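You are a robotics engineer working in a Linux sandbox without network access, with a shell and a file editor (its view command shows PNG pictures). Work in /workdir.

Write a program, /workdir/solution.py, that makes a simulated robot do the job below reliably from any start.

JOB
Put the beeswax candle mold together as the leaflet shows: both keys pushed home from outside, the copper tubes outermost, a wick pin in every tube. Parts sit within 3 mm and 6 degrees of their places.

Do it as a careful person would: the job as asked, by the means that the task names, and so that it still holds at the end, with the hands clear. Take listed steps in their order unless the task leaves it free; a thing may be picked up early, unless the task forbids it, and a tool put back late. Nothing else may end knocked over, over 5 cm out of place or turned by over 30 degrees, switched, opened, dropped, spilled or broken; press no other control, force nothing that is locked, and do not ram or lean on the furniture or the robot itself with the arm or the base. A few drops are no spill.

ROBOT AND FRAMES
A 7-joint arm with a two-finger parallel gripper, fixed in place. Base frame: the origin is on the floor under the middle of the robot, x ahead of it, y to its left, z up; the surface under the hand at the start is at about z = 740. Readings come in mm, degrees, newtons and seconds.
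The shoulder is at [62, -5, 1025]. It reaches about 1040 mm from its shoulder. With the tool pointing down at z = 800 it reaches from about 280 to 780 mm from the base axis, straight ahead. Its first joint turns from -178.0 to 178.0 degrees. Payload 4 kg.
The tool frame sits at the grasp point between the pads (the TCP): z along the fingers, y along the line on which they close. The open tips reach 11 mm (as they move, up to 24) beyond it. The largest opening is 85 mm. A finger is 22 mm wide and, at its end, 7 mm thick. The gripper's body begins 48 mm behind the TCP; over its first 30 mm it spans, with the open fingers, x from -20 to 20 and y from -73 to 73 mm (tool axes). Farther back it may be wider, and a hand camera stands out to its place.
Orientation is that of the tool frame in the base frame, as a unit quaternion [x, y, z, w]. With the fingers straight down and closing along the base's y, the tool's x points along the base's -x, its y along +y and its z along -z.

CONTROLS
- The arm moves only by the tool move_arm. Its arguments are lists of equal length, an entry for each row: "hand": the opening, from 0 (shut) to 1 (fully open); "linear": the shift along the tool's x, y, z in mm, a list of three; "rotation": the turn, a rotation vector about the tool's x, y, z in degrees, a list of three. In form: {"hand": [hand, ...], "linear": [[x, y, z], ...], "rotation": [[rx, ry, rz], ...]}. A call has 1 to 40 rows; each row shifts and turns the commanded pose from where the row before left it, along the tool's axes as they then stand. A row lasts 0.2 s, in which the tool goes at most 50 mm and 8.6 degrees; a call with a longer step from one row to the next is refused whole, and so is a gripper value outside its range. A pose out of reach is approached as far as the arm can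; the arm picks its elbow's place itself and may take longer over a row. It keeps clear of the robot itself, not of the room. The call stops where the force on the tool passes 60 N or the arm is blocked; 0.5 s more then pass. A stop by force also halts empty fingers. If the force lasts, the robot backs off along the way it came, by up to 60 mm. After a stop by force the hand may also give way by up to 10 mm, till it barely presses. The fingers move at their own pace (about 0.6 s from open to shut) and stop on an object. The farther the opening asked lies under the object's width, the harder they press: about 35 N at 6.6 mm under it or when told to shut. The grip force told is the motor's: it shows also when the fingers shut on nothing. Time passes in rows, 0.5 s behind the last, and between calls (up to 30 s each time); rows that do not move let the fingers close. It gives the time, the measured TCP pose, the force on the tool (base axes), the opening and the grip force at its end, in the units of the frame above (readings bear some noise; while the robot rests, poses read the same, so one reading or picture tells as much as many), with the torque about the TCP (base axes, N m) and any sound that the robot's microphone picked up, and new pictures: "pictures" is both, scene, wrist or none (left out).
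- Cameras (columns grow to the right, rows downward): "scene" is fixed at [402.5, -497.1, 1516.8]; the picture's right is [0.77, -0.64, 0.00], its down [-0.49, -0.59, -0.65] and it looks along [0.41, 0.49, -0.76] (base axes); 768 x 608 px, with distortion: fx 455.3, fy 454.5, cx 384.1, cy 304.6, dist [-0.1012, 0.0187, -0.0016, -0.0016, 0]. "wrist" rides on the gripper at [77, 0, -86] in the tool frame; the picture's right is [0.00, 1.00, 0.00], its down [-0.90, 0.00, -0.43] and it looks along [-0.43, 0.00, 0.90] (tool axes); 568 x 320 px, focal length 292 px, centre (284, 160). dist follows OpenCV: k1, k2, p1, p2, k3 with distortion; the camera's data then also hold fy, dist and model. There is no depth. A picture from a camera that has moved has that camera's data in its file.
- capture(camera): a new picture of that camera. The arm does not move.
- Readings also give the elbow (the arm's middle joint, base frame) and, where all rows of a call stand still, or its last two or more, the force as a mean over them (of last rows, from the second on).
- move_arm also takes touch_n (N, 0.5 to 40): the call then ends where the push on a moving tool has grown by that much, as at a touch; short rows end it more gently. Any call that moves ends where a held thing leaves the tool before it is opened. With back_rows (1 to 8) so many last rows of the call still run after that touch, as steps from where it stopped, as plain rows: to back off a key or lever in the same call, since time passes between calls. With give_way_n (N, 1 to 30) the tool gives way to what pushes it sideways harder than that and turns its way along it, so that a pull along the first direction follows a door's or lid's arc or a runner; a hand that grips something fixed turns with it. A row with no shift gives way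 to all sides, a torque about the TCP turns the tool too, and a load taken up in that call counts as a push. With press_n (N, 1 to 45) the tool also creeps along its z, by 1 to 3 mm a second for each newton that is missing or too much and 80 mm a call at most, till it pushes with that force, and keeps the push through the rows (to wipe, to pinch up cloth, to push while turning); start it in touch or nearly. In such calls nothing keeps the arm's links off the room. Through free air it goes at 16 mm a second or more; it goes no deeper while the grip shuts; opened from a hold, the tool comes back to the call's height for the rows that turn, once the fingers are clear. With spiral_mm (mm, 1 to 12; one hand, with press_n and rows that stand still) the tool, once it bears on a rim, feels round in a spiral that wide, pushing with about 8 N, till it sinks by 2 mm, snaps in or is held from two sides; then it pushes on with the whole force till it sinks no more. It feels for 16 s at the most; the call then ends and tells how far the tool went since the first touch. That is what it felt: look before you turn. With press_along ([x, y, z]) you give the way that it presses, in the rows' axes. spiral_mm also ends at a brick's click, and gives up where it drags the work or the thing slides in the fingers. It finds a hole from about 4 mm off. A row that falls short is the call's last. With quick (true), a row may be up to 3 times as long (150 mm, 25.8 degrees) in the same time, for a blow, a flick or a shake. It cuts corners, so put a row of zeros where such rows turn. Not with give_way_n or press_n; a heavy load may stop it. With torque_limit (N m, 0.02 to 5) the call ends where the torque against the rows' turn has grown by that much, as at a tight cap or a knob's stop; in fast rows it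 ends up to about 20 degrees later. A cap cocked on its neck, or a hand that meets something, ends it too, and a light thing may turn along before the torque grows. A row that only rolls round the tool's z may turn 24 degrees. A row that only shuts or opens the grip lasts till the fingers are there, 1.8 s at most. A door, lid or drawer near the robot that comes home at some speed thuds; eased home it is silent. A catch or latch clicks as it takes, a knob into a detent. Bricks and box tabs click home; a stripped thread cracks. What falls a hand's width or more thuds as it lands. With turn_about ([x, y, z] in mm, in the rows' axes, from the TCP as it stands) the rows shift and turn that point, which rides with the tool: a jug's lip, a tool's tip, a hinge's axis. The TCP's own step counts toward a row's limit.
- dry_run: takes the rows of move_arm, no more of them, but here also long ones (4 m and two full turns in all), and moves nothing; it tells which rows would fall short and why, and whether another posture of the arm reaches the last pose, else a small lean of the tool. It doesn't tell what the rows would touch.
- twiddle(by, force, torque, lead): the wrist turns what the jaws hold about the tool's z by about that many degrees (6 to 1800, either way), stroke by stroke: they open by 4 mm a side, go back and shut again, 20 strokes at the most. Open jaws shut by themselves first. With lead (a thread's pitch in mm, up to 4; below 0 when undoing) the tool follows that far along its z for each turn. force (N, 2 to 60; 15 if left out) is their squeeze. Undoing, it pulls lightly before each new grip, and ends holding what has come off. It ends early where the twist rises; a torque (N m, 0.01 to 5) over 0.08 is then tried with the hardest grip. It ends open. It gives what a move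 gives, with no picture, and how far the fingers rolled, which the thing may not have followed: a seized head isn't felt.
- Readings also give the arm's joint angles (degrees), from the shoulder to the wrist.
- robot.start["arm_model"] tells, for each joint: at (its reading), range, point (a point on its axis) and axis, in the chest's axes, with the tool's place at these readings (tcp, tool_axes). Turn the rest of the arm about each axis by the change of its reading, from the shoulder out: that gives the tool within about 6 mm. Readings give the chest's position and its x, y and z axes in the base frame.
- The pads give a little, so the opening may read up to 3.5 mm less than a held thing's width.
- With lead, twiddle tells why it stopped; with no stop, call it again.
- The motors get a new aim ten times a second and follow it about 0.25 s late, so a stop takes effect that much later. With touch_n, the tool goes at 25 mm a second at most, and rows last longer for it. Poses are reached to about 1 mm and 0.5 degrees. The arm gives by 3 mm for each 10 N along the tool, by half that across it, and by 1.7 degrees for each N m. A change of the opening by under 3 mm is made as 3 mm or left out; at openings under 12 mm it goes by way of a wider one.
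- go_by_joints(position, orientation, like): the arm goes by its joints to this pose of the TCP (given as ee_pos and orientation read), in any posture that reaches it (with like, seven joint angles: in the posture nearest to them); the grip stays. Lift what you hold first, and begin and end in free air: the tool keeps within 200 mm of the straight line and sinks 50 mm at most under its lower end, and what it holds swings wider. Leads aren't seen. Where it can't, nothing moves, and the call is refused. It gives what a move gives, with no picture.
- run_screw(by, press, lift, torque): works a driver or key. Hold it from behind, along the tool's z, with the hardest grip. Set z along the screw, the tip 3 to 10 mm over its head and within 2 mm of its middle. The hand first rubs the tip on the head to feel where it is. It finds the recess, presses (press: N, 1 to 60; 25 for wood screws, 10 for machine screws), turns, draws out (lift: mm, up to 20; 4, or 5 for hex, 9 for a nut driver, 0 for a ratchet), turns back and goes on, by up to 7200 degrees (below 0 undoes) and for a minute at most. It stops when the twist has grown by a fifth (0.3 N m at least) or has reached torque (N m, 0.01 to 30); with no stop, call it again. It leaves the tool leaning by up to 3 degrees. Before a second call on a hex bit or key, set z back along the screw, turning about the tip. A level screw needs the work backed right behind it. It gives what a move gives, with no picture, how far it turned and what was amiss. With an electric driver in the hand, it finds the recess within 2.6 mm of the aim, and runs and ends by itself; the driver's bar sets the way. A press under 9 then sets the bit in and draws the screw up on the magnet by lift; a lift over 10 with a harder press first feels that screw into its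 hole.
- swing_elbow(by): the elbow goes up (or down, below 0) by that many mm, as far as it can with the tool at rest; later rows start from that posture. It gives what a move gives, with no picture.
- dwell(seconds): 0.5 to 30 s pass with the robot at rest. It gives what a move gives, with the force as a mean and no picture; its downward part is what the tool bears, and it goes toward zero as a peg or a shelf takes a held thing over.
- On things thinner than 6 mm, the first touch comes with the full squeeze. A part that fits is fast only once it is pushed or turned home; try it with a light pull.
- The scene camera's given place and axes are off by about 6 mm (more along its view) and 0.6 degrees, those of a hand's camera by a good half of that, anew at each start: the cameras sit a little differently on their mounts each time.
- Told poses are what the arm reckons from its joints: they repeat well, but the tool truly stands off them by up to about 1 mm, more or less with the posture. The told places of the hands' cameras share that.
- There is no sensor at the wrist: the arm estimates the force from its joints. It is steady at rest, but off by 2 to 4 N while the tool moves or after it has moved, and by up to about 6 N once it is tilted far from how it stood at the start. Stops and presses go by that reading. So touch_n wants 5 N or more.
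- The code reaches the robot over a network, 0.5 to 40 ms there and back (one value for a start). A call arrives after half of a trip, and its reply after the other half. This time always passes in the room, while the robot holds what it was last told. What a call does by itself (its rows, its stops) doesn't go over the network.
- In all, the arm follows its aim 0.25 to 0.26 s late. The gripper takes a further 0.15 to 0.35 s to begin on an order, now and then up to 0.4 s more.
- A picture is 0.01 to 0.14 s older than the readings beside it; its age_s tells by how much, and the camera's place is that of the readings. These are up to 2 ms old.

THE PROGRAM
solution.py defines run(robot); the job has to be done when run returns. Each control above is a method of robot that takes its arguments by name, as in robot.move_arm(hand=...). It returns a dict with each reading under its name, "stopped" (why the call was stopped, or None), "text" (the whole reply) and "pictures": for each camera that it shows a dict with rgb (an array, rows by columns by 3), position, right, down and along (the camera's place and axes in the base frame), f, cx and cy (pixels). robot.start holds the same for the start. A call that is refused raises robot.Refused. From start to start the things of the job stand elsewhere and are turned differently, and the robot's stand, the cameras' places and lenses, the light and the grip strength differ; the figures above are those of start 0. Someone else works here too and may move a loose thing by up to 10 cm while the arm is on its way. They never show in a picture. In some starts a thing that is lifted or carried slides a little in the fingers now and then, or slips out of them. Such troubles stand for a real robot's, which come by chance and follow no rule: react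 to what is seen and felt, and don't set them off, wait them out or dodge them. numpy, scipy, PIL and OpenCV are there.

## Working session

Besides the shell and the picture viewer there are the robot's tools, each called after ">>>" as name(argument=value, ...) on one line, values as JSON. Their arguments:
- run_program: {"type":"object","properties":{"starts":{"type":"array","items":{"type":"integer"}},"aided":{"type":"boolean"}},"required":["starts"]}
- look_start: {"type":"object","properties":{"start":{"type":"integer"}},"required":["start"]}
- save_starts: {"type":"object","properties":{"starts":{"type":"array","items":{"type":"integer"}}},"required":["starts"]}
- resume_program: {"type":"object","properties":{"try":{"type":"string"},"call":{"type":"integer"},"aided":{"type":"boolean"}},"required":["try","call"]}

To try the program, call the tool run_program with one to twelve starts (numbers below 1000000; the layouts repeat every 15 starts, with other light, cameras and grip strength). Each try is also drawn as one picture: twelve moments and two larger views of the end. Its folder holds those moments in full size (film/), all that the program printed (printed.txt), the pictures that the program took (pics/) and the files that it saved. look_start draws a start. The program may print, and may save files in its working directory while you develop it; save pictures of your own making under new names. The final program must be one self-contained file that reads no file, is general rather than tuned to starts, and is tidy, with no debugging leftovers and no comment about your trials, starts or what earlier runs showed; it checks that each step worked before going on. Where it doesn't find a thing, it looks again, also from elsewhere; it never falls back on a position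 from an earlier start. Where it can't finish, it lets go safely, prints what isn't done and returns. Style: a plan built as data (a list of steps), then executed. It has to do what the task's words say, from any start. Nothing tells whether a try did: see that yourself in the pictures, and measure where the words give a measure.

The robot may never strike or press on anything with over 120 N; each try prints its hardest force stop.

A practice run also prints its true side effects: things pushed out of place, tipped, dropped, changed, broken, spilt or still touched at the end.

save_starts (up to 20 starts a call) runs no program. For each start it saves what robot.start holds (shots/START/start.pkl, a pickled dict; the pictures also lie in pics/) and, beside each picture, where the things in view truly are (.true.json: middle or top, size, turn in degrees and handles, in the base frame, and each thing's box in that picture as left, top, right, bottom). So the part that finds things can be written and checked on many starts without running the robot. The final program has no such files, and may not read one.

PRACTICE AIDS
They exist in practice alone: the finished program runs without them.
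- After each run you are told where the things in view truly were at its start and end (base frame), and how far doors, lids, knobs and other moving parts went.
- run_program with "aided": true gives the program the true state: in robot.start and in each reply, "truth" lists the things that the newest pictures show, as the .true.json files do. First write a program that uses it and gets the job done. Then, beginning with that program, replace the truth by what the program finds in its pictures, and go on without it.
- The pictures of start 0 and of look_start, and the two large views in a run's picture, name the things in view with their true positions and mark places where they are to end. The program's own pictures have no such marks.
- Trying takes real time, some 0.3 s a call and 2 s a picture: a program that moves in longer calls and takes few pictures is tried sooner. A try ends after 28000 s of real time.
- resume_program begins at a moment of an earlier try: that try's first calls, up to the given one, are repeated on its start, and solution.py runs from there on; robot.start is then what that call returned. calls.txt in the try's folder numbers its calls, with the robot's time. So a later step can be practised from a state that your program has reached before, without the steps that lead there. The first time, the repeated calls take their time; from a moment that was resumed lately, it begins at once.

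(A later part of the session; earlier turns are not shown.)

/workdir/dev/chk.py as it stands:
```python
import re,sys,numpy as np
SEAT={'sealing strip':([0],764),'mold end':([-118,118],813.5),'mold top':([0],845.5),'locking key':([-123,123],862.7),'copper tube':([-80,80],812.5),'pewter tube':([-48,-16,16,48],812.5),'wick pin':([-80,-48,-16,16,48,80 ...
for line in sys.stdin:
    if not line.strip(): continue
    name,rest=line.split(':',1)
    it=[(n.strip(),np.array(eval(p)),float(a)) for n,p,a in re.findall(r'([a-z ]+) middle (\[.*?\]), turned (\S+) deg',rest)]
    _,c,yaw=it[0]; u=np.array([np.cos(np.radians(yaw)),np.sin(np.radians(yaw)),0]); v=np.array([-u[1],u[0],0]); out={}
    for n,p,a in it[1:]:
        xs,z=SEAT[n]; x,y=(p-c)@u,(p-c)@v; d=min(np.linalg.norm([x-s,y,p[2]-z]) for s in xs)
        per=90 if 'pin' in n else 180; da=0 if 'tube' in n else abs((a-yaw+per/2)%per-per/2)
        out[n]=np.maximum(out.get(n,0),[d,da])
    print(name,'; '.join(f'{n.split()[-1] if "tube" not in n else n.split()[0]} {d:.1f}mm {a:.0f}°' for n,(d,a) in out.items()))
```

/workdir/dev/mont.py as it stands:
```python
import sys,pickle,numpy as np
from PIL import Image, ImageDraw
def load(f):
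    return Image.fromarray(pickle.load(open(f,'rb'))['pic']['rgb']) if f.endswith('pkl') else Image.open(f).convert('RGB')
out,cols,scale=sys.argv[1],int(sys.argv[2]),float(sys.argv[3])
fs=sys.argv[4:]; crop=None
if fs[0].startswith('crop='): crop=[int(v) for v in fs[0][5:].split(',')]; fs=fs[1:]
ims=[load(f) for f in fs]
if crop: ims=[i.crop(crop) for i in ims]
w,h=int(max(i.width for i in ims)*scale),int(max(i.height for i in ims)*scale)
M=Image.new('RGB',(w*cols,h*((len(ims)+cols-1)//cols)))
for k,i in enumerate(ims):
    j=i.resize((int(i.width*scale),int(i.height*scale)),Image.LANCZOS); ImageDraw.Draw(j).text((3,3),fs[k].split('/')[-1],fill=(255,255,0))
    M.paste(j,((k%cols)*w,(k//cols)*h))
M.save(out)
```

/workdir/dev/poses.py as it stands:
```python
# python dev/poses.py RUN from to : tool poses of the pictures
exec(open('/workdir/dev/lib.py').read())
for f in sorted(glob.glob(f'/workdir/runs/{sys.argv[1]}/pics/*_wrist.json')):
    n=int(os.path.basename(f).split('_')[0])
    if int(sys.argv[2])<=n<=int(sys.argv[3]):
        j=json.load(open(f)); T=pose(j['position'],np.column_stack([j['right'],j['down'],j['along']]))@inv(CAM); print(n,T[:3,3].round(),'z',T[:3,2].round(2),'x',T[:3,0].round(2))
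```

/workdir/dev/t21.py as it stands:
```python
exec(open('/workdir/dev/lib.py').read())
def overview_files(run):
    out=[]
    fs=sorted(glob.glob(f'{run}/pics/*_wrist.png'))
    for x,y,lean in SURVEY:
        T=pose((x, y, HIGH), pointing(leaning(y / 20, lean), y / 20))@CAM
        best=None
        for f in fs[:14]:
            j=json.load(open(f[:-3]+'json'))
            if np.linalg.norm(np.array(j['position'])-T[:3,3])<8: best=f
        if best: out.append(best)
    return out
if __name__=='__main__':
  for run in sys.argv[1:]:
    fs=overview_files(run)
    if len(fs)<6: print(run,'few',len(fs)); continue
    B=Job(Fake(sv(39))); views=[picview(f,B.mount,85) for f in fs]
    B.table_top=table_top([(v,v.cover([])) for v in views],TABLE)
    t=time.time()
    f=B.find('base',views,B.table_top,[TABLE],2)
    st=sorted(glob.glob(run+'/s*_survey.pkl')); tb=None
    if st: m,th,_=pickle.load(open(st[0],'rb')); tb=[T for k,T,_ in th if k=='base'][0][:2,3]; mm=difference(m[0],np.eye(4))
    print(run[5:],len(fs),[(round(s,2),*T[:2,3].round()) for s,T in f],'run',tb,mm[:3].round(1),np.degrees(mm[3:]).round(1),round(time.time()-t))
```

View /workdir/v/a.png

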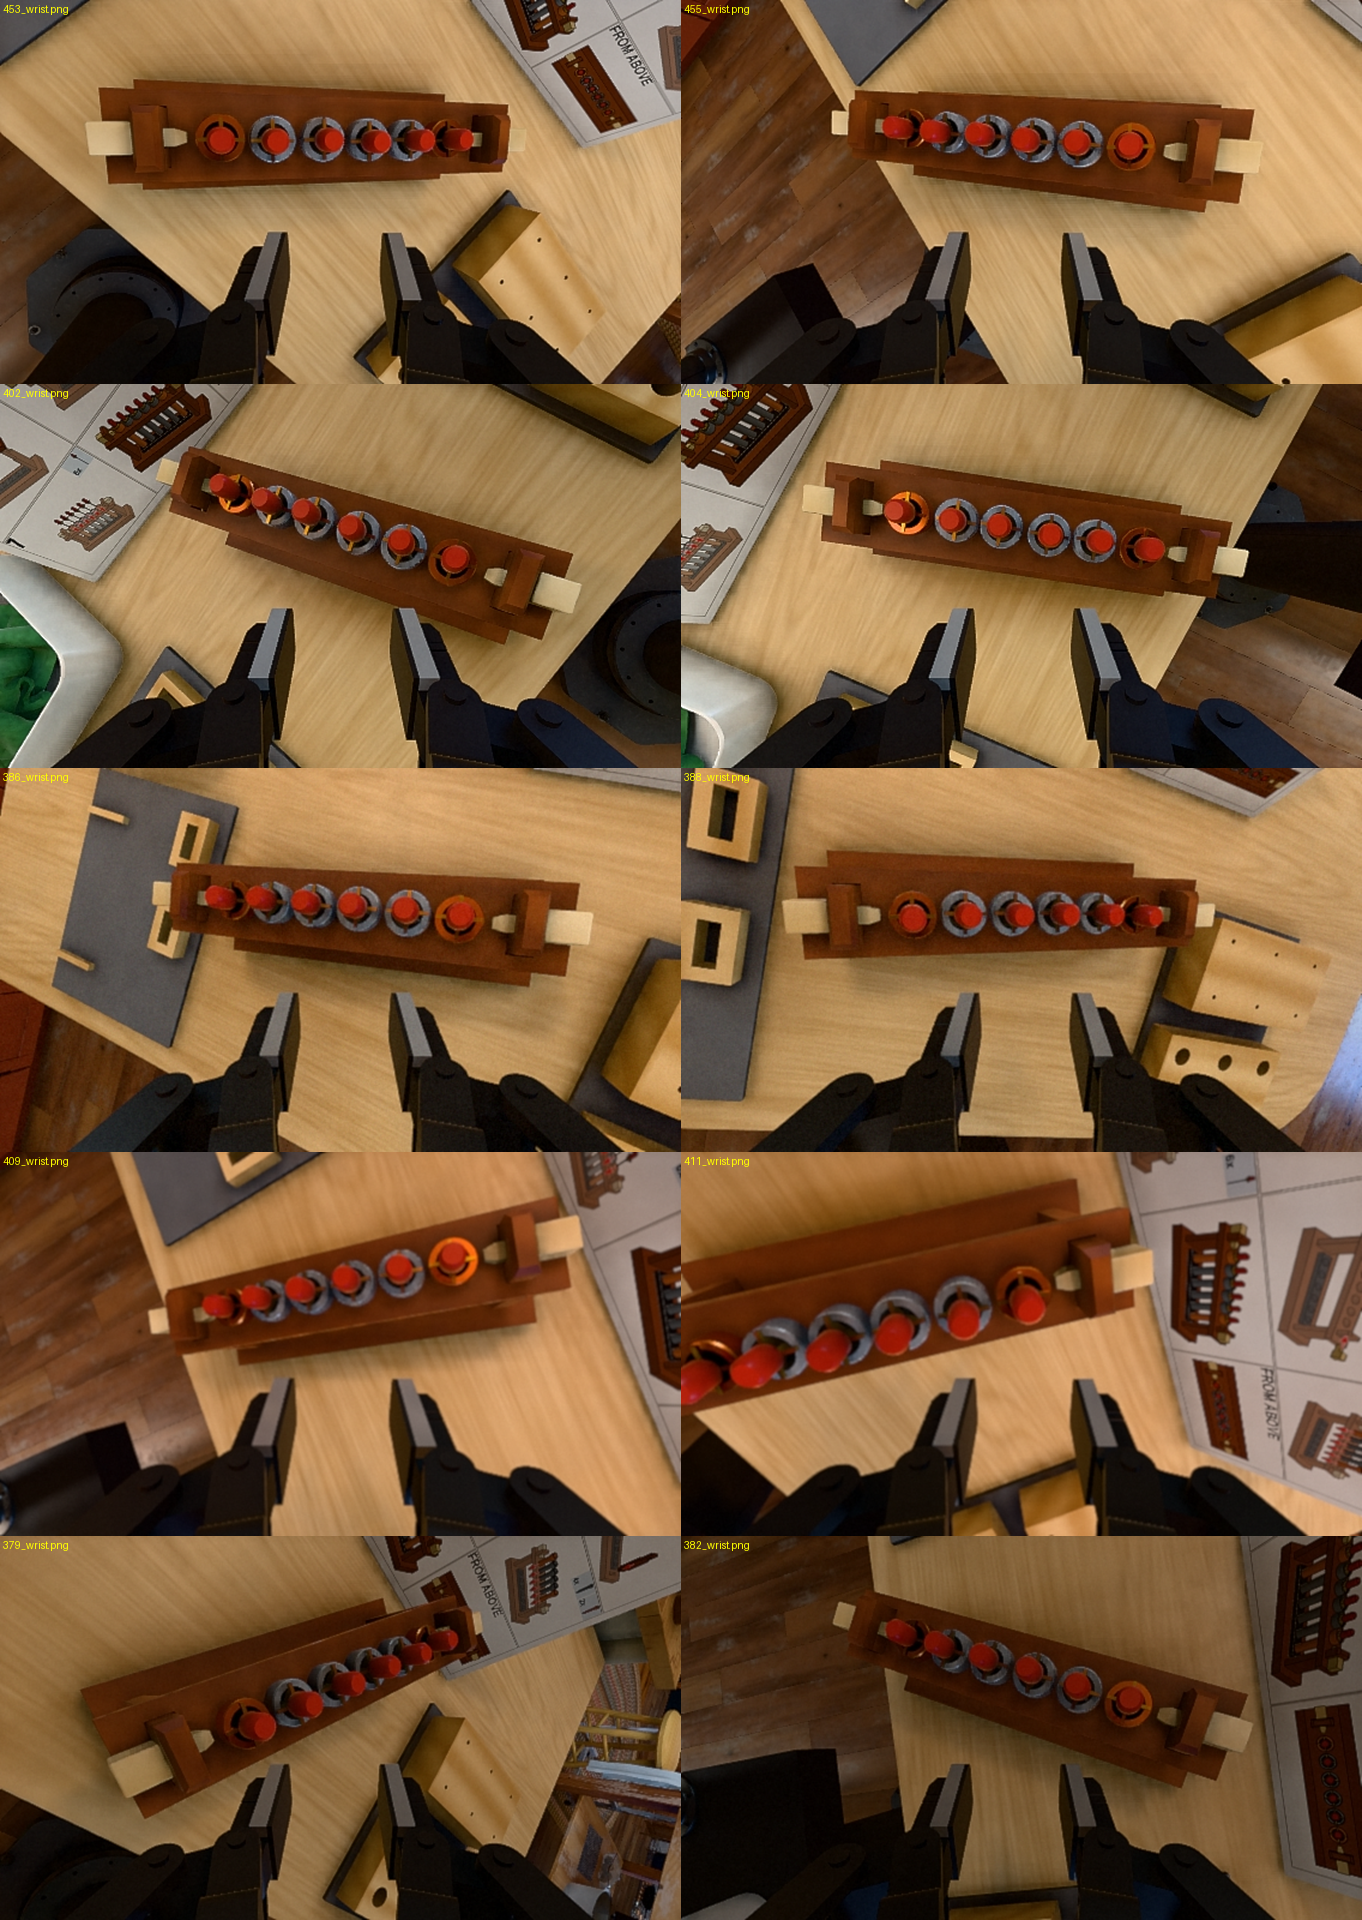

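>>> run_program(starts=[3005,3006,3007,3008,3009])

```text
start 3005: the program ran to its end; ended at 1183 s after 382 calls; force stops 0; side effects: none; picture: runs/034_start3005/film.png
truly, at the start (base frame, mm): mold base middle [465.0, 263.0, 752.0], turned 101.0 degrees; sealing strip middle [525.0, 527.0, 758.0], turned 0.0 degrees; mold end middle [480.0, 463.0, 816.0], turned -90.0 degrees; locking key middle [360.0, 478.0, 758.0], turned -39.0 degrees; mold end middle [580.0, 463.0, 816.0], turned -90.0 degrees; locking key middle [343.0, 385.0, 750.0], turned -54.0 degrees; mold top middle [485.0, 602.0, 764.0], turned 0.0 degrees; copper tube middle [380.0, -95.0, 802.0], turned -90.0 degrees; wick pin middle [526.0, -27.0, 803.0], turned -90.0 degrees; pewter tube middle [457.0, 60.0, 751.0], turned 50.0 degrees; wick pin middle [526.0, -97.0, 803.0], turned -90.0 degrees; pewter tube middle [679.0, -130.0, 751.0], turned -23.0 degrees; wick pin middle [526.0, -167.0, 803.0], turned -90.0 degrees; pewter tube middle [445.0, -95.0, 802.0], turned -90.0 degrees; wick pin middle [591.0, -27.0, 803.0], turned -90.0 degrees; pewter tube middle [357.0, -219.0, 751.0], turned 57.0 degrees
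truly, at the end (base frame, mm): mold base middle [465.0, 264.0, 752.0], turned 101.0 degrees; sealing strip middle [465.0, 265.0, 764.0], turned 101.0 degrees; mold end middle [443.0, 380.0, 814.0], turned -79.0 degrees; locking key middle [489.0, 143.0, 863.0], turned -79.0 degrees; mold end middle [488.0, 148.0, 814.0], turned 101.0 degrees; locking key middle [442.0, 387.0, 863.0], turned 101.0 degrees; mold top middle [466.0, 264.0, 846.0], turned 101.0 degrees; copper tube middle [450.0, 344.0, 813.0], turned -7.0 degrees; wick pin middle [450.0, 343.0, 834.0], turned 13.0 degrees; pewter tube middle [468.0, 248.0, 813.0], turned -103.0 degrees; wick pin middle [457.0, 312.0, 834.0], turned 11.0 degrees; pewter tube middle [462.0, 280.0, 813.0], turned -128.0 degrees; wick pin middle [463.0, 281.0, 834.0], turned 11.0 degrees; pewter tube middle [457.0, 312.0, 813.0], turned -2.0 degrees; wick pin middle [468.0, 249.0, 834.0], turned 10.0 degrees; pewter tube middle [474.0, 217.0, 813.0], turned -2.0 degrees
The mold is assembled.

start 3006: the program ran to its end; ended at 1007 s after 332 calls; force stops 0; side effects: none; picture: runs/034_start3006/film.png
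truly, at the start (base frame, mm): mold base middle [544.0, 81.0, 752.0], turned 1.0 degrees; sealing strip middle [578.0, 367.0, 758.0], turned -5.0 degrees; mold end middle [528.0, 307.0, 816.0], turned -95.0 degrees; locking key middle [469.0, 251.0, 750.0], turned -176.0 degrees; mold end middle [628.0, 299.0, 816.0], turned -95.0 degrees; locking key middle [398.0, 341.0, 758.0], turned -16.0 degrees; mold top middle [545.0, 445.0, 764.0], turned -5.0 degrees; copper tube middle [446.0, -240.0, 802.0], turned -87.0 degrees; wick pin middle [588.0, -163.0, 803.0], turned -87.0 degrees; pewter tube middle [582.0, -386.0, 751.0], turned -122.0 degrees; wick pin middle [592.0, -233.0, 803.0], turned -87.0 degrees; pewter tube middle [450.0, -310.0, 802.0], turned -87.0 degrees; wick pin middle [596.0, -303.0, 803.0], turned -87.0 degrees; pewter tube middle [545.0, -217.0, 802.0], turned -92.0 degrees; wick pin middle [653.0, -160.0, 803.0], turned -87.0 degrees; pewter tube middle [515.0, -306.0, 802.0], turned -87.0 degrees
truly, at the end (base frame, mm): mold base middle [545.0, 81.0, 752.0], turned 1.0 degrees; sealing strip middle [545.0, 80.0, 764.0], turned 1.0 degrees; mold end middle [427.0, 78.0, 814.0], turned 1.0 degrees; locking key middle [668.0, 83.0, 863.0], turned 1.0 degrees; mold end middle [663.0, 83.0, 814.0], turned 1.0 degrees; locking key middle [419.0, 78.0, 863.0], turned -179.0 degrees; mold top middle [544.0, 81.0, 846.0], turned 1.0 degrees; copper tube middle [465.0, 78.0, 813.0], turned -49.0 degrees; wick pin middle [465.0, 78.0, 834.0], turned -87.0 degrees; pewter tube middle [593.0, 82.0, 813.0], turned -177.0 degrees; wick pin middle [497.0, 79.0, 834.0], turned -89.0 degrees; pewter tube middle [497.0, 79.0, 813.0], turned -37.0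 degrees; wick pin middle [529.0, 79.0, 834.0], turned -88.0 degrees; pewter tube middle [529.0, 80.0, 813.0], turned -59.0 degrees; wick pin middle [560.0, 80.0, 834.0], turned -89.0 degrees; pewter tube middle [560.0, 80.0, 813.0], turned -45.0 degrees
key 2: not in its place any more
The mold is assembled.

start 3007: the program ran to its end; ended at 1132 s after 373 calls; force stops 0; side effects: none; picture: runs/034_start3007/film.png
truly, at the start (base frame, mm): mold base middle [539.0, 212.0, 752.0], turned -116.0 degrees; sealing strip middle [534.0, 527.0, 758.0], turned 0.0 degrees; mold end middle [489.0, 464.0, 816.0], turned -90.0 degrees; locking key middle [537.0, 411.0, 754.0], turned 120.0 degrees; mold end middle [589.0, 463.0, 816.0], turned -90.0 degrees; locking key middle [381.0, 424.0, 756.0], turned -156.0 degrees; mold top middle [469.0, 671.0, 756.0], turned 12.0 degrees; copper tube middle [385.0, -100.0, 802.0], turned -89.0 degrees; wick pin middle [529.0, -29.0, 803.0], turned -89.0 degrees; pewter tube middle [331.0, -30.0, 751.0], turned -12.0 degrees; wick pin middle [531.0, -99.0, 803.0], turned -89.0 degrees; pewter tube middle [694.0, -171.0, 751.0], turned -158.0 degrees; wick pin middle [533.0, -169.0, 803.0], turned -89.0 degrees; pewter tube middle [646.0, -142.0, 751.0], turned 172.0 degrees; wick pin middle [594.0, -27.0, 803.0], turned -89.0 degrees; pewter tube middle [451.0, -169.0, 802.0], turned -89.0 degrees
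truly, at the end (base frame, mm): mold base middle [539.0, 212.0, 752.0], turned -116.0 degrees; sealing strip middle [539.0, 212.0, 764.0], turned 64.0 degrees; mold end middle [487.0, 106.0, 814.0], turned -116.0 degrees; locking key middle [485.0, 101.0, 863.0], turned -116.0 degrees; mold end middle [591.0, 318.0, 814.0], turned -116.0 degrees; locking key middle [594.0, 323.0, 863.0], turned 64.0 degrees; mold top middle [539.0, 212.0, 846.0], turned 64.0 degrees; copper tube middle [504.0, 140.0, 813.0], turned -41.0 degrees; wick pin middle [505.0, 140.0, 834.0], turned -25.0 degrees; pewter tube middle [532.0, 197.0, 813.0], turned 34.0 degrees; wick pin middle [518.0, 169.0, 834.0], turned -26.0 degrees; pewter tube middle [561.0, 255.0, 813.0], turned 24.0 degrees; wick pin middle [532.0, 197.0, 834.0], turned -26.0 degrees; pewter tube middle [547.0, 226.0, 813.0], turned 12.0 degrees; wick pin middle [547.0, 227.0, 834.0], turned -26.0 degrees; pewter tube middle [518.0, 169.0, 813.0], turned -44.0 degrees
The mold is assembled.

start 3008: the program ran to its end; ended at 1023 s after 325 calls; force stops 0; side effects: none; picture: runs/034_start3008/film.png
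truly, at the start (base frame, mm): mold base middle [486.0, 152.0, 752.0], turned 78.0 degrees; sealing strip middle [575.0, 427.0, 758.0], turned 0.0 degrees; mold end middle [530.0, 363.0, 816.0], turned -90.0 degrees; locking key middle [421.0, 425.0, 758.0], turned 0.0 degrees; mold end middle [630.0, 363.0, 816.0], turned -90.0 degrees; locking key middle [464.0, 330.0, 758.0], turned 0.0 degrees; mold top middle [535.0, 502.0, 764.0], turned 0.0 degrees; copper tube middle [430.0, -195.0, 802.0], turned -90.0 degrees; wick pin middle [575.0, -127.0, 803.0], turned -90.0 degrees; pewter tube middle [455.0, -48.0, 751.0], turned -112.0 degrees; wick pin middle [576.0, -197.0, 803.0], turned -90.0 degrees; pewter tube middle [430.0, -265.0, 802.0], turned -90.0 degrees; wick pin middle [575.0, -267.0, 803.0], turned -90.0 degrees; pewter tube middle [495.0, -195.0, 802.0], turned -90.0 degrees; wick pin middle [640.0, -127.0, 803.0], turned -90.0 degrees; pewter tube middle [722.0, -262.0, 751.0], turned 164.0 degrees
truly, at the end (base frame, mm): mold base middle [486.0, 152.0, 752.0], turned 78.0 degrees; mold end middle [462.0, 37.0, 814.0], turned -102.0 degrees; locking key middle [512.0, 272.0, 863.0], turned 78.0 degrees; mold end middle [511.0, 267.0, 814.0], turned -102.0 degrees; locking key middle [461.0, 32.0, 863.0], turned -102.0 degrees; mold top middle [486.0, 152.0, 846.0], turned 78.0 degrees; copper tube middle [470.0, 74.0, 813.0], turned -18.0 degrees; wick pin middle [470.0, 75.0, 834.0], turned -12.0 degrees; pewter tube middle [496.0, 200.0, 813.0], turned -144.0 degrees; wick pin middle [477.0, 105.0, 834.0], turned -13.0 degrees; pewter tube middle [476.0, 104.0, 813.0], turned -3.0 degrees; wick pin middle [484.0, 135.0, 834.0], turned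 -12.0 degrees; pewter tube middle [483.0, 135.0, 813.0], turned -10.0 degrees; wick pin middle [490.0, 167.0, 834.0], turned -13.0 degrees; pewter tube middle [489.0, 167.0, 813.0], turned -51.0 degrees; wick pin middle [496.0, 199.0, 834.0], turned -12.0 degrees
The mold is assembled.

start 3009: the program ran to its end; ended at 1585 s after 460 calls; force stops 0; side effects: none; picture: runs/034_start3009/film.png
truly, at the start (base frame, mm): mold base middle [603.0, 75.0, 752.0], turned -175.0 degrees; sealing strip middle [625.0, 327.0, 758.0], turned 0.0 degrees; mold end middle [580.0, 263.0, 816.0], turned -90.0 degrees; locking key middle [489.0, 273.0, 758.0], turned 23.0 degrees; mold end middle [680.0, 263.0, 816.0], turned -90.0 degrees; locking key middle [556.0, 190.0, 750.0], turned -32.0 degrees; mold top middle [585.0, 402.0, 764.0], turned 0.0 degrees; copper tube middle [497.0, -295.0, 802.0], turned -89.0 degrees; wick pin middle [643.0, -224.0, 803.0], turned -89.0 degrees; pewter tube middle [479.0, -160.0, 751.0], turned 135.0 degrees; wick pin middle [643.0, -294.0, 803.0], turned -89.0 degrees; pewter tube middle [790.0, -349.0, 751.0], turned -142.0 degrees; wick pin middle [644.0, -364.0, 803.0], turned -89.0 degrees; pewter tube middle [562.0, -294.0, 802.0], turned -89.0 degrees; wick pin middle [707.0, -223.0, 803.0], turned -89.0 degrees; pewter tube middle [613.0, -344.0, 799.0], turned -155.0 degrees
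truly, at the end (base frame, mm): mold base middle [603.0, 75.0, 752.0], turned -175.0 degrees; sealing strip middle [603.0, 75.0, 764.0], turned 5.0 degrees; mold end middle [486.0, 64.0, 814.0], turned 5.0 degrees; locking key middle [480.0, 64.0, 863.0], turned -175.0 degrees; mold end middle [721.0, 85.0, 814.0], turned 5.0 degrees; locking key middle [726.0, 84.0, 863.0], turned 5.0 degrees; mold top middle [603.0, 75.0, 846.0], turned 5.0 degrees; copper tube middle [524.0, 68.0, 813.0], turned -45.0 degrees; wick pin middle [524.0, 68.0, 834.0], turned -87.0 degrees; pewter tube middle [618.0, 75.0, 813.0], turned 66.0 degrees; wick pin middle [557.0, 70.0, 834.0], turned -83.0 degrees; pewter tube middle [650.0, 79.0, 813.0], turned -64.0 degrees; wick pin middle [619.0, 76.0, 835.0], turned -83.0 degrees; pewter tube middle [556.0, 71.0, 813.0], turned -55.0 degrees; wick pin middle [588.0, 74.0, 834.0], turned -86.0 degrees; pewter tube middle [587.0, 73.0, 813.0], turned 57.0 degrees
tube 5: the pewter is not where it was
tube 5: no pewter is in sight
The mold is assembled.
```

```bash
cd /workdir; head -c 900 shots/2031/pics/000_wrist.true.json; grep -h "put cost" -B0 runs/031_start2031/log.txt | tail -6
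```

```text
{"time_s": 0.0, "things": [{"name": "mold base", "centre": [544.0, 81.0, 752.0], "size": [290.0, 90.0, 24.0], "yaw": 1.0, "tilt": 0, "foot_top_z": [740.0, 764.0], "box": [447, 5, 568, 208]}, {"name": "sealing strip", "centre": [578.0, 367.0, 758.0], "size": [196.0, 30.0, 20.0], "yaw": -5.0, "tilt": 0, "foot_top_z": [748.0, 768.0]}, {"name": "mold end", "centre": [528.0, 307.0, 816.0], "size": [14.0, 56.0, 134.0], "yaw": -95.0, "tilt": 0, "foot_top_z": [749.0, 883.0]}, {"name": "locking key", "centre": [469.0, 252.0, 750.0], "size": [48.0, 18.0, 20.0], "yaw": -176.0, "tilt": 0, "foot_top_z": [740.0, 760.0]}, {"name": "mold end", "centre": [628.0, 299.0, 816.0], "size": [14.0, 56.0, 134.0], "yaw": -95.0, "tilt": 0, "foot_top_z": [749.0, 883.0]}, {"name": "locking key", "centre": [397.0, 342.0, 758.0], "size": [48.0, 18.0, 20.0], "yaw": -16.0, "tilt": 0, "foot_top_z": [748.0, 768.0]}, {"nam--
[310  915 1306 163] put cost 0.0 tilt 0 open 35 early 0 room 46 on base
--
[323  947 1350 165] put cost 0.0 tilt 0 open 35 early 0 room 48 on base
--
[337  983 1402 168] put cost 0.0 tilt 0 open 35 early 0 room 45 on base
```

```bash
cd /workdir; python dev/chk.py <<'E'
3005: mold base middle [465.0, 264.0, 752.0], turned 101.0 degrees; sealing strip middle [465.0, 265.0, 764.0], turned 101.0 degrees; mold end middle [443.0, 380.0, 814.0], turned -79.0 degrees; locking key middle [489.0, 143.0, 863.0], turned -79.0 degrees; mold end middle [488.0, 148.0, 814.0], turned 101.0 degrees; locking key middle [442.0, 387.0, 863.0], turned 101.0 degrees; mold top middle [466.0, 264.0, 846.0], turned 101.0 degrees; copper tube middle [450.0, 344.0, 813.0], turned -7.0 degrees; wick pin middle [450.0, 343.0, 834.0], turned 13.0 degrees; pewter tube middle [468.0, 248.0, 813.0], turned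 -103.0 degrees; wick pin middle [457.0, 312.0, 834.0], turned 11.0 degrees; pewter tube middle [462.0, 280.0, 813.0], turned -128.0 degrees; wick pin middle [463.0, 281.0, 834.0], turned 11.0 degrees; pewter tube middle [457.0, 312.0, 813.0], turned -2.0 degrees; wick pin middle [468.0, 249.0, 834.0], turned 10.0 degrees; pewter tube middle [474.0, 217.0, 813.0], turned -2.0 degrees
3006: mold base middle [545.0, 81.0, 752.0], turned 1.0 degrees; sealing strip middle [545.0, 80.0, 764.0], turned 1.0 degrees; mold end middle [427.0, 78.0, 814.0], turned 1.0 degrees; locking key middle [668.0, 83.0, 863.0], turned 1.0 degrees; mold end middle [663.0, 83.0, 814.0], turned 1.0 degrees; locking key middle [419.0, 78.0, 863.0], turned -179.0 degrees; mold top middle [544.0, 81.0, 846.0], turned 1.0 degrees; copper tube middle [465.0, 78.0, 813.0], turned -49.0 degrees; wick pin middle [465.0, 78.0, 834.0], turned -87.0 degrees; pewter tube middle [593.0, 82.0, 813.0], turned -177.0 degrees; wick pin middle [497.0, 79.0, 834.0], turned -89.0 degrees; pewter tube middle [497.0, 79.0, 813.0], turned -37.0 degrees; wick pin middle [529.0, 79.0, 834.0], turned -88.0 degrees; pewter tube middle [529.0, 80.0, 813.0], turned -59.0 degrees; wick pin middle [560.0, 80.0, 834.0], turned -89.0 degrees; pewter tube middle [560.0, 80.0, 813.0], turned -45.0 degrees
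3007: mold base middle [539.0, 212.0, 752.0], turned -116.0 degrees; sealing strip middle [539.0, 212.0, 764.0], turned 64.0 degrees; mold end middle [487.0, 106.0, 814.0], turned -116.0 degrees; locking key middle [485.0, 101.0, 863.0], turned -116.0 degrees; mold end middle [591.0, 318.0, 814.0], turned -116.0 degrees; locking key middle [594.0, 323.0, 863.0], turned 64.0 degrees; mold top middle [539.0, 212.0, 846.0], turned 64.0 degrees; copper tube middle [504.0, 140.0, 813.0], turned -41.0 degrees; wick pin middle [505.0, 140.0, 834.0], turned -25.0 degrees; pewter tube middle [532.0, 197.0, 813.0], turned 34.0 degrees; wick pin middle [518.0, 169.0, 834.0], turned -26.0 degrees; pewter tube middle [561.0, 255.0, 813.0], turned 24.0 degrees; wick pin middle [532.0, 197.0, 834.0], turned -26.0 degrees; pewter tube middle [547.0, 226.0, 813.0], turned 12.0 degrees; wick pin middle [547.0, 227.0, 834.0], turned -26.0 degrees; pewter tube middle [518.0, 169.0, 813.0], turned -44.0 degrees
3008: mold base middle [486.0, 152.0, 752.0], turned 78.0 degrees; mold end middle [462.0, 37.0, 814.0], turned -102.0 degrees; locking key middle [512.0, 272.0, 863.0], turned 78.0 degrees; mold end middle [511.0, 267.0, 814.0], turned -102.0 degrees; locking key middle [461.0, 32.0, 863.0], turned -102.0 degrees; mold top middle [486.0, 152.0, 846.0], turned 78.0 degrees; copper tube middle [470.0, 74.0, 813.0], turned -18.0 degrees; wick pin middle [470.0, 75.0, 834.0], turned -12.0 degrees; pewter tube middle [496.0, 200.0, 813.0], turned -144.0 degrees; wick pin middle [477.0, 105.0, 834.0], turned -13.0 degrees; pewter tube middle [476.0, 104.0, 813.0], turned -3.0 degrees; wick pin middle [484.0, 135.0, 834.0], turned -12.0 degrees; pewter tube middle [483.0, 135.0, 813.0], turned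 -10.0 degrees; wick pin middle [490.0, 167.0, 834.0], turned -13.0 degrees; pewter tube middle [489.0, 167.0, 813.0], turned -51.0 degrees; wick pin middle [496.0, 199.0, 834.0], turned -12.0 degrees
3009: mold base middle [603.0, 75.0, 752.0], turned -175.0 degrees; sealing strip middle [603.0, 75.0, 764.0], turned 5.0 degrees; mold end middle [486.0, 64.0, 814.0], turned 5.0 degrees; locking key middle [480.0, 64.0, 863.0], turned -175.0 degrees; mold end middle [721.0, 85.0, 814.0], turned 5.0 degrees; locking key middle [726.0, 84.0, 863.0], turned 5.0 degrees; mold top middle [603.0, 75.0, 846.0], turned 5.0 degrees; copper tube middle [524.0, 68.0, 813.0], turned -45.0 degrees; wick pin middle [524.0, 68.0, 834.0], turned -87.0 degrees; pewter tube middle [618.0, 75.0, 813.0], turned 66.0 degrees; wick pin middle [557.0, 70.0, 834.0], turned -83.0 degrees; pewter tube middle [650.0, 79.0, 813.0], turned -64.0 degrees; wick pin middle [619.0, 76.0, 835.0], turned -83.0 degrees; pewter tube middle [556.0, 71.0, 813.0], turned -55.0 degrees; wick pin middle [588.0, 74.0, 834.0], turned -86.0 degrees; pewter tube middle [587.0, 73.0, 813.0], turned 57.0 degrees
E
python dev/mont.py v/a.png 2 1.2 $(for s in 3005 3006 3007 3008 3009; do ls runs/034_start$s/pics/*_wrist.png | tail -4 | sed -n '1p;3p'; done)
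```

```text
3005 strip 1.0mm 0°; end 0.7mm 0°; key 2.3mm 0°; top 1.1mm 0°; copper 1.6mm 0°; pin 1.7mm 2°; pewter 1.5mm 0°
3006 strip 1.0mm 0°; end 1.1mm 0°; key 3.2mm 0°; top 1.1mm 0°; copper 1.7mm 0°; pin 1.8mm 2°; pewter 1.7mm 0°
3007 strip 0.0mm 0°; end 0.6mm 0°; key 1.2mm 0°; top 0.5mm 0°; copper 0.5mm 0°; pin 1.3mm 1°; pewter 1.2mm 0°
3008 end 0.8mm 0°; key 0.7mm 0°; top 0.5mm 0°; copper 0.8mm 0°; pin 2.0mm 1°; pewter 1.5mm 0°
3009 strip 0.0mm 0°; end 1.0mm 0°; key 1.8mm 0°; top 0.5mm 0°; copper 0.9mm 0°; pin 2.1mm 2°; pewter 1.8mm 0°
```

View /workdir/v/a.png

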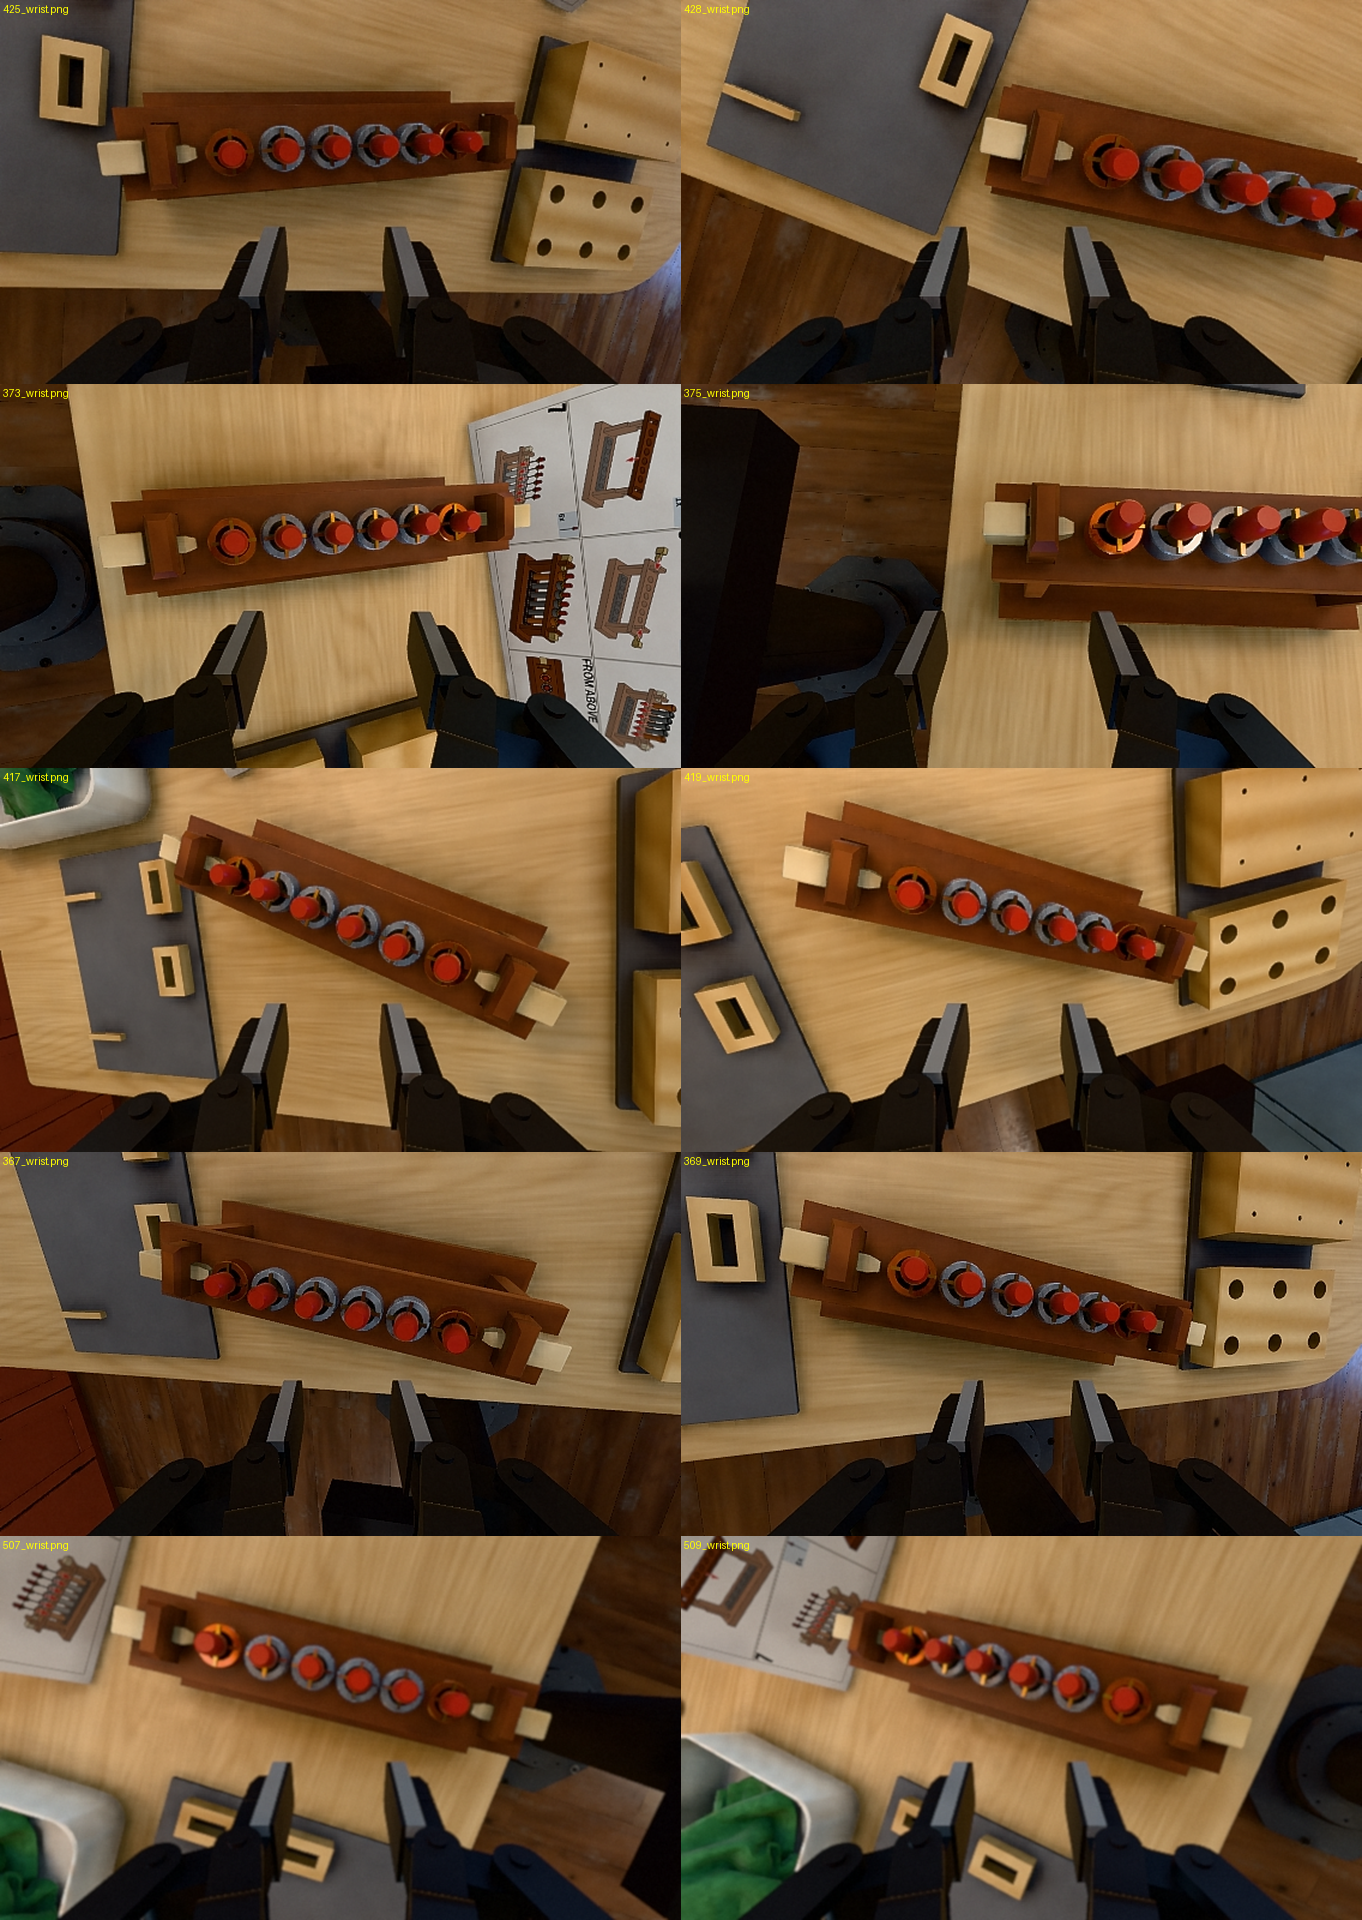

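```bash
cd /workdir && python dev/poses.py 034_start3006 352 380; tail -32 runs/034_start3006/calls.txt | tr '\n' ';'; cat dev/t28.py; grep -h "squeezed" -B4 -A4 runs/031_start2031/log.txt | cut -c1-170
```

```text
352 [578. 122. 919.] z [ 0.3  -0.53 -0.79] x [0.95 0.28 0.18]
353 [559.  71. 993.] z [-0.14  0.08 -0.99] x [0.29 0.96 0.04]
354 [527. 131. 986.] z [ 0.08 -0.32 -0.94] x [ 0.25  0.92 -0.29]
355 [509.  39. 985.] z [ 0.21  0.29 -0.93] x [-0.37  0.91  0.2 ]
356 [533.  -4. 966.] z [ 0.03  0.58 -0.81] x [0.14 0.8  0.58]
357 [663.  18. 916.] z [ 0.06  0.58 -0.81] x [0.17 0.8  0.58]
358 [662.  63. 944.] z [ 0.07 -0.01 -1.  ] x [0.19 0.98 0.01]
360 [663.  63. 944.] z [ 0.05 -0.   -1.  ] x [0.17 0.99 0.  ]
361 [664.  18. 915.] z [ 0.05  0.58 -0.81] x [0.17 0.8  0.58]
363 [672.  82. 917.] z [-0. -0. -1.] x [-0.02  1.   -0.  ]
368 [674.  82. 932.] z [ 0. -0. -1.] x [-0.03  1.   -0.  ]
369 [670.  63. 944.] z [-0.01  0.   -1.  ] x [-0.02  1.    0.  ]
370 [669.  18. 915.] z [-0.01  0.59 -0.81] x [-0.02  0.81  0.59]
371 [583.  36. 982.] z [-0.28  0.31 -0.91] x [0.12 0.95 0.28]
372 [535. 129. 987.] z [ 0.04 -0.31 -0.95] x [ 0.1   0.95 -0.31]
373 [493.  36. 980.] z [ 0.31  0.31 -0.9 ] x [-0.04  0.95  0.31]
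374 [542.  -5. 966.] z [-0.01  0.58 -0.81] x [-0.04  0.81  0.58]
375 [416.  10. 917.] z [-0.02  0.58 -0.81] x [-0.05  0.81  0.59]
376 [417.  81. 947.] z [-0.02 -0.31 -0.95] x [-0.06  0.95 -0.31]
301 923.9 s move_arm;302 926.2 s move_arm;303 931.6 s move_arm;304 936.4 s move_arm;305 937.5 s move_arm;306 938.8 s move_arm;307 940.5 s move_arm;308 943.5 s move_arm;309 948.4 s move_arm;310 950.6 s move_arm;311 954.1 s move_arm;312 957.0 s move_arm;313 960.2 s move_arm;314 962.7 s move_arm;315 965.3 s move_arm;316 967.9 s move_arm;317 970.2 s move_arm;318 973.0 s move_arm;319 974.3 s move_arm;320 976.2 s move_arm;321 981.7 s move_arm;322 982.8 s move_arm;323 984.1 s move_arm;324 985.9 s move_arm;325 988.4 s move_arm;326 991.0 s move_arm;327 993.7 s move_arm;328 996.5 s move_arm;329 998.8 s move_arm;330 1001.8 s move_arm;331 1004.9 s move_arm;332 1007.3 s move_arm;exec(open('/workdir/dev/t21.py').read().split("if __name__")[0])
def rebuild(run,base):
    fs=sorted(glob.glob(f'{run}/pics/*_wrist.png'))
    ov=overview_files(run); i=fs.index(ov[-1])
    B=Job(Fake(sv(39))); views=[picview(f,B.mount,85) for f in ov]
    B.table_top=table_top([(v,v.cover([])) for v in views],TABLE)
    B.things[:]=[Thing('base',np.eye(4))]; B.seek_mold(views,B.table_top,B.mount)
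    B.fit_mold(views+[picview(f,B.mount,85) for f in fs[i+1:i+5]],WIDE,B.mount)
    b=B.one('base'); b.pose=flat(base[0],base[1],752,base[2])
    for s in PLAN:
        if s.kind: t=Thing(s.kind,b.pose@s.local,s.local); B.things.append(t); B.done[s]=t
    return B
def pics(run,B,ns,w=35): return [picview(f'{run}/pics/{n:03d}_wrist.png',B.mount,w) for n in ns]
[ 94  325  522 101]   hold [ 0. -0.  0.] [-0. -0. -0.] w 17.9
[ 94  325  522 101]   mold 0.66 [0.1 0.1 0. ] [ 0.   0.  -0.1]
[ 99  335  534 101]   study key 0.75 [-0.3  0.3 -0.1] [ 1.8  0.6 -0.1]
[102  344  546 101]   grip err [ 0.3  0.1 -0.3] [-0.1  0.  -0.4] F [ 0.1  0.4 -0.1]
[104  346  549 101]   squeezed
[106  350  555 101]   mold 0.81 [-0.1  0.1  0. ] [0.  0.  0.1]
[106  350  555 102]   study key 0.8 [ 0.  -0.1 -0.3] [0.4 0.5 0.3]
[106  350  555 102] SEATED key
[106  350  555 102] ===== key 2
--
[138  424  642 106]   hold [ 0.3 -0.2  0. ] [-0.  -0.  -0.1] w 17.9
[138  424  643 106]   mold 0.64 [-0.7  0.   0. ] [ 0.  0. -0.]
[144  436  657 106]   study key 0.5 [ 5.6 -0.2 -0. ] [-1.  -0.8 -0.3]
[147  445  669 106]   grip err [ 0.2 -0.  -0.3] [ 0.1  0.  -0. ] F [0.2 0.1 0.3]
[149  447  672 106]   squeezed
[151  452  677 106]   mold 0.83 [1. 0. 0.] [ 0.   0.  -0.1]
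[151  452  677 106]   study key 0.74 [ 1.5 -0.3 -0.3] [-0.4  0.  -0.2]
[151  452  677 106] SEATED key
[151  452  677 106] ===== check of the keys
```

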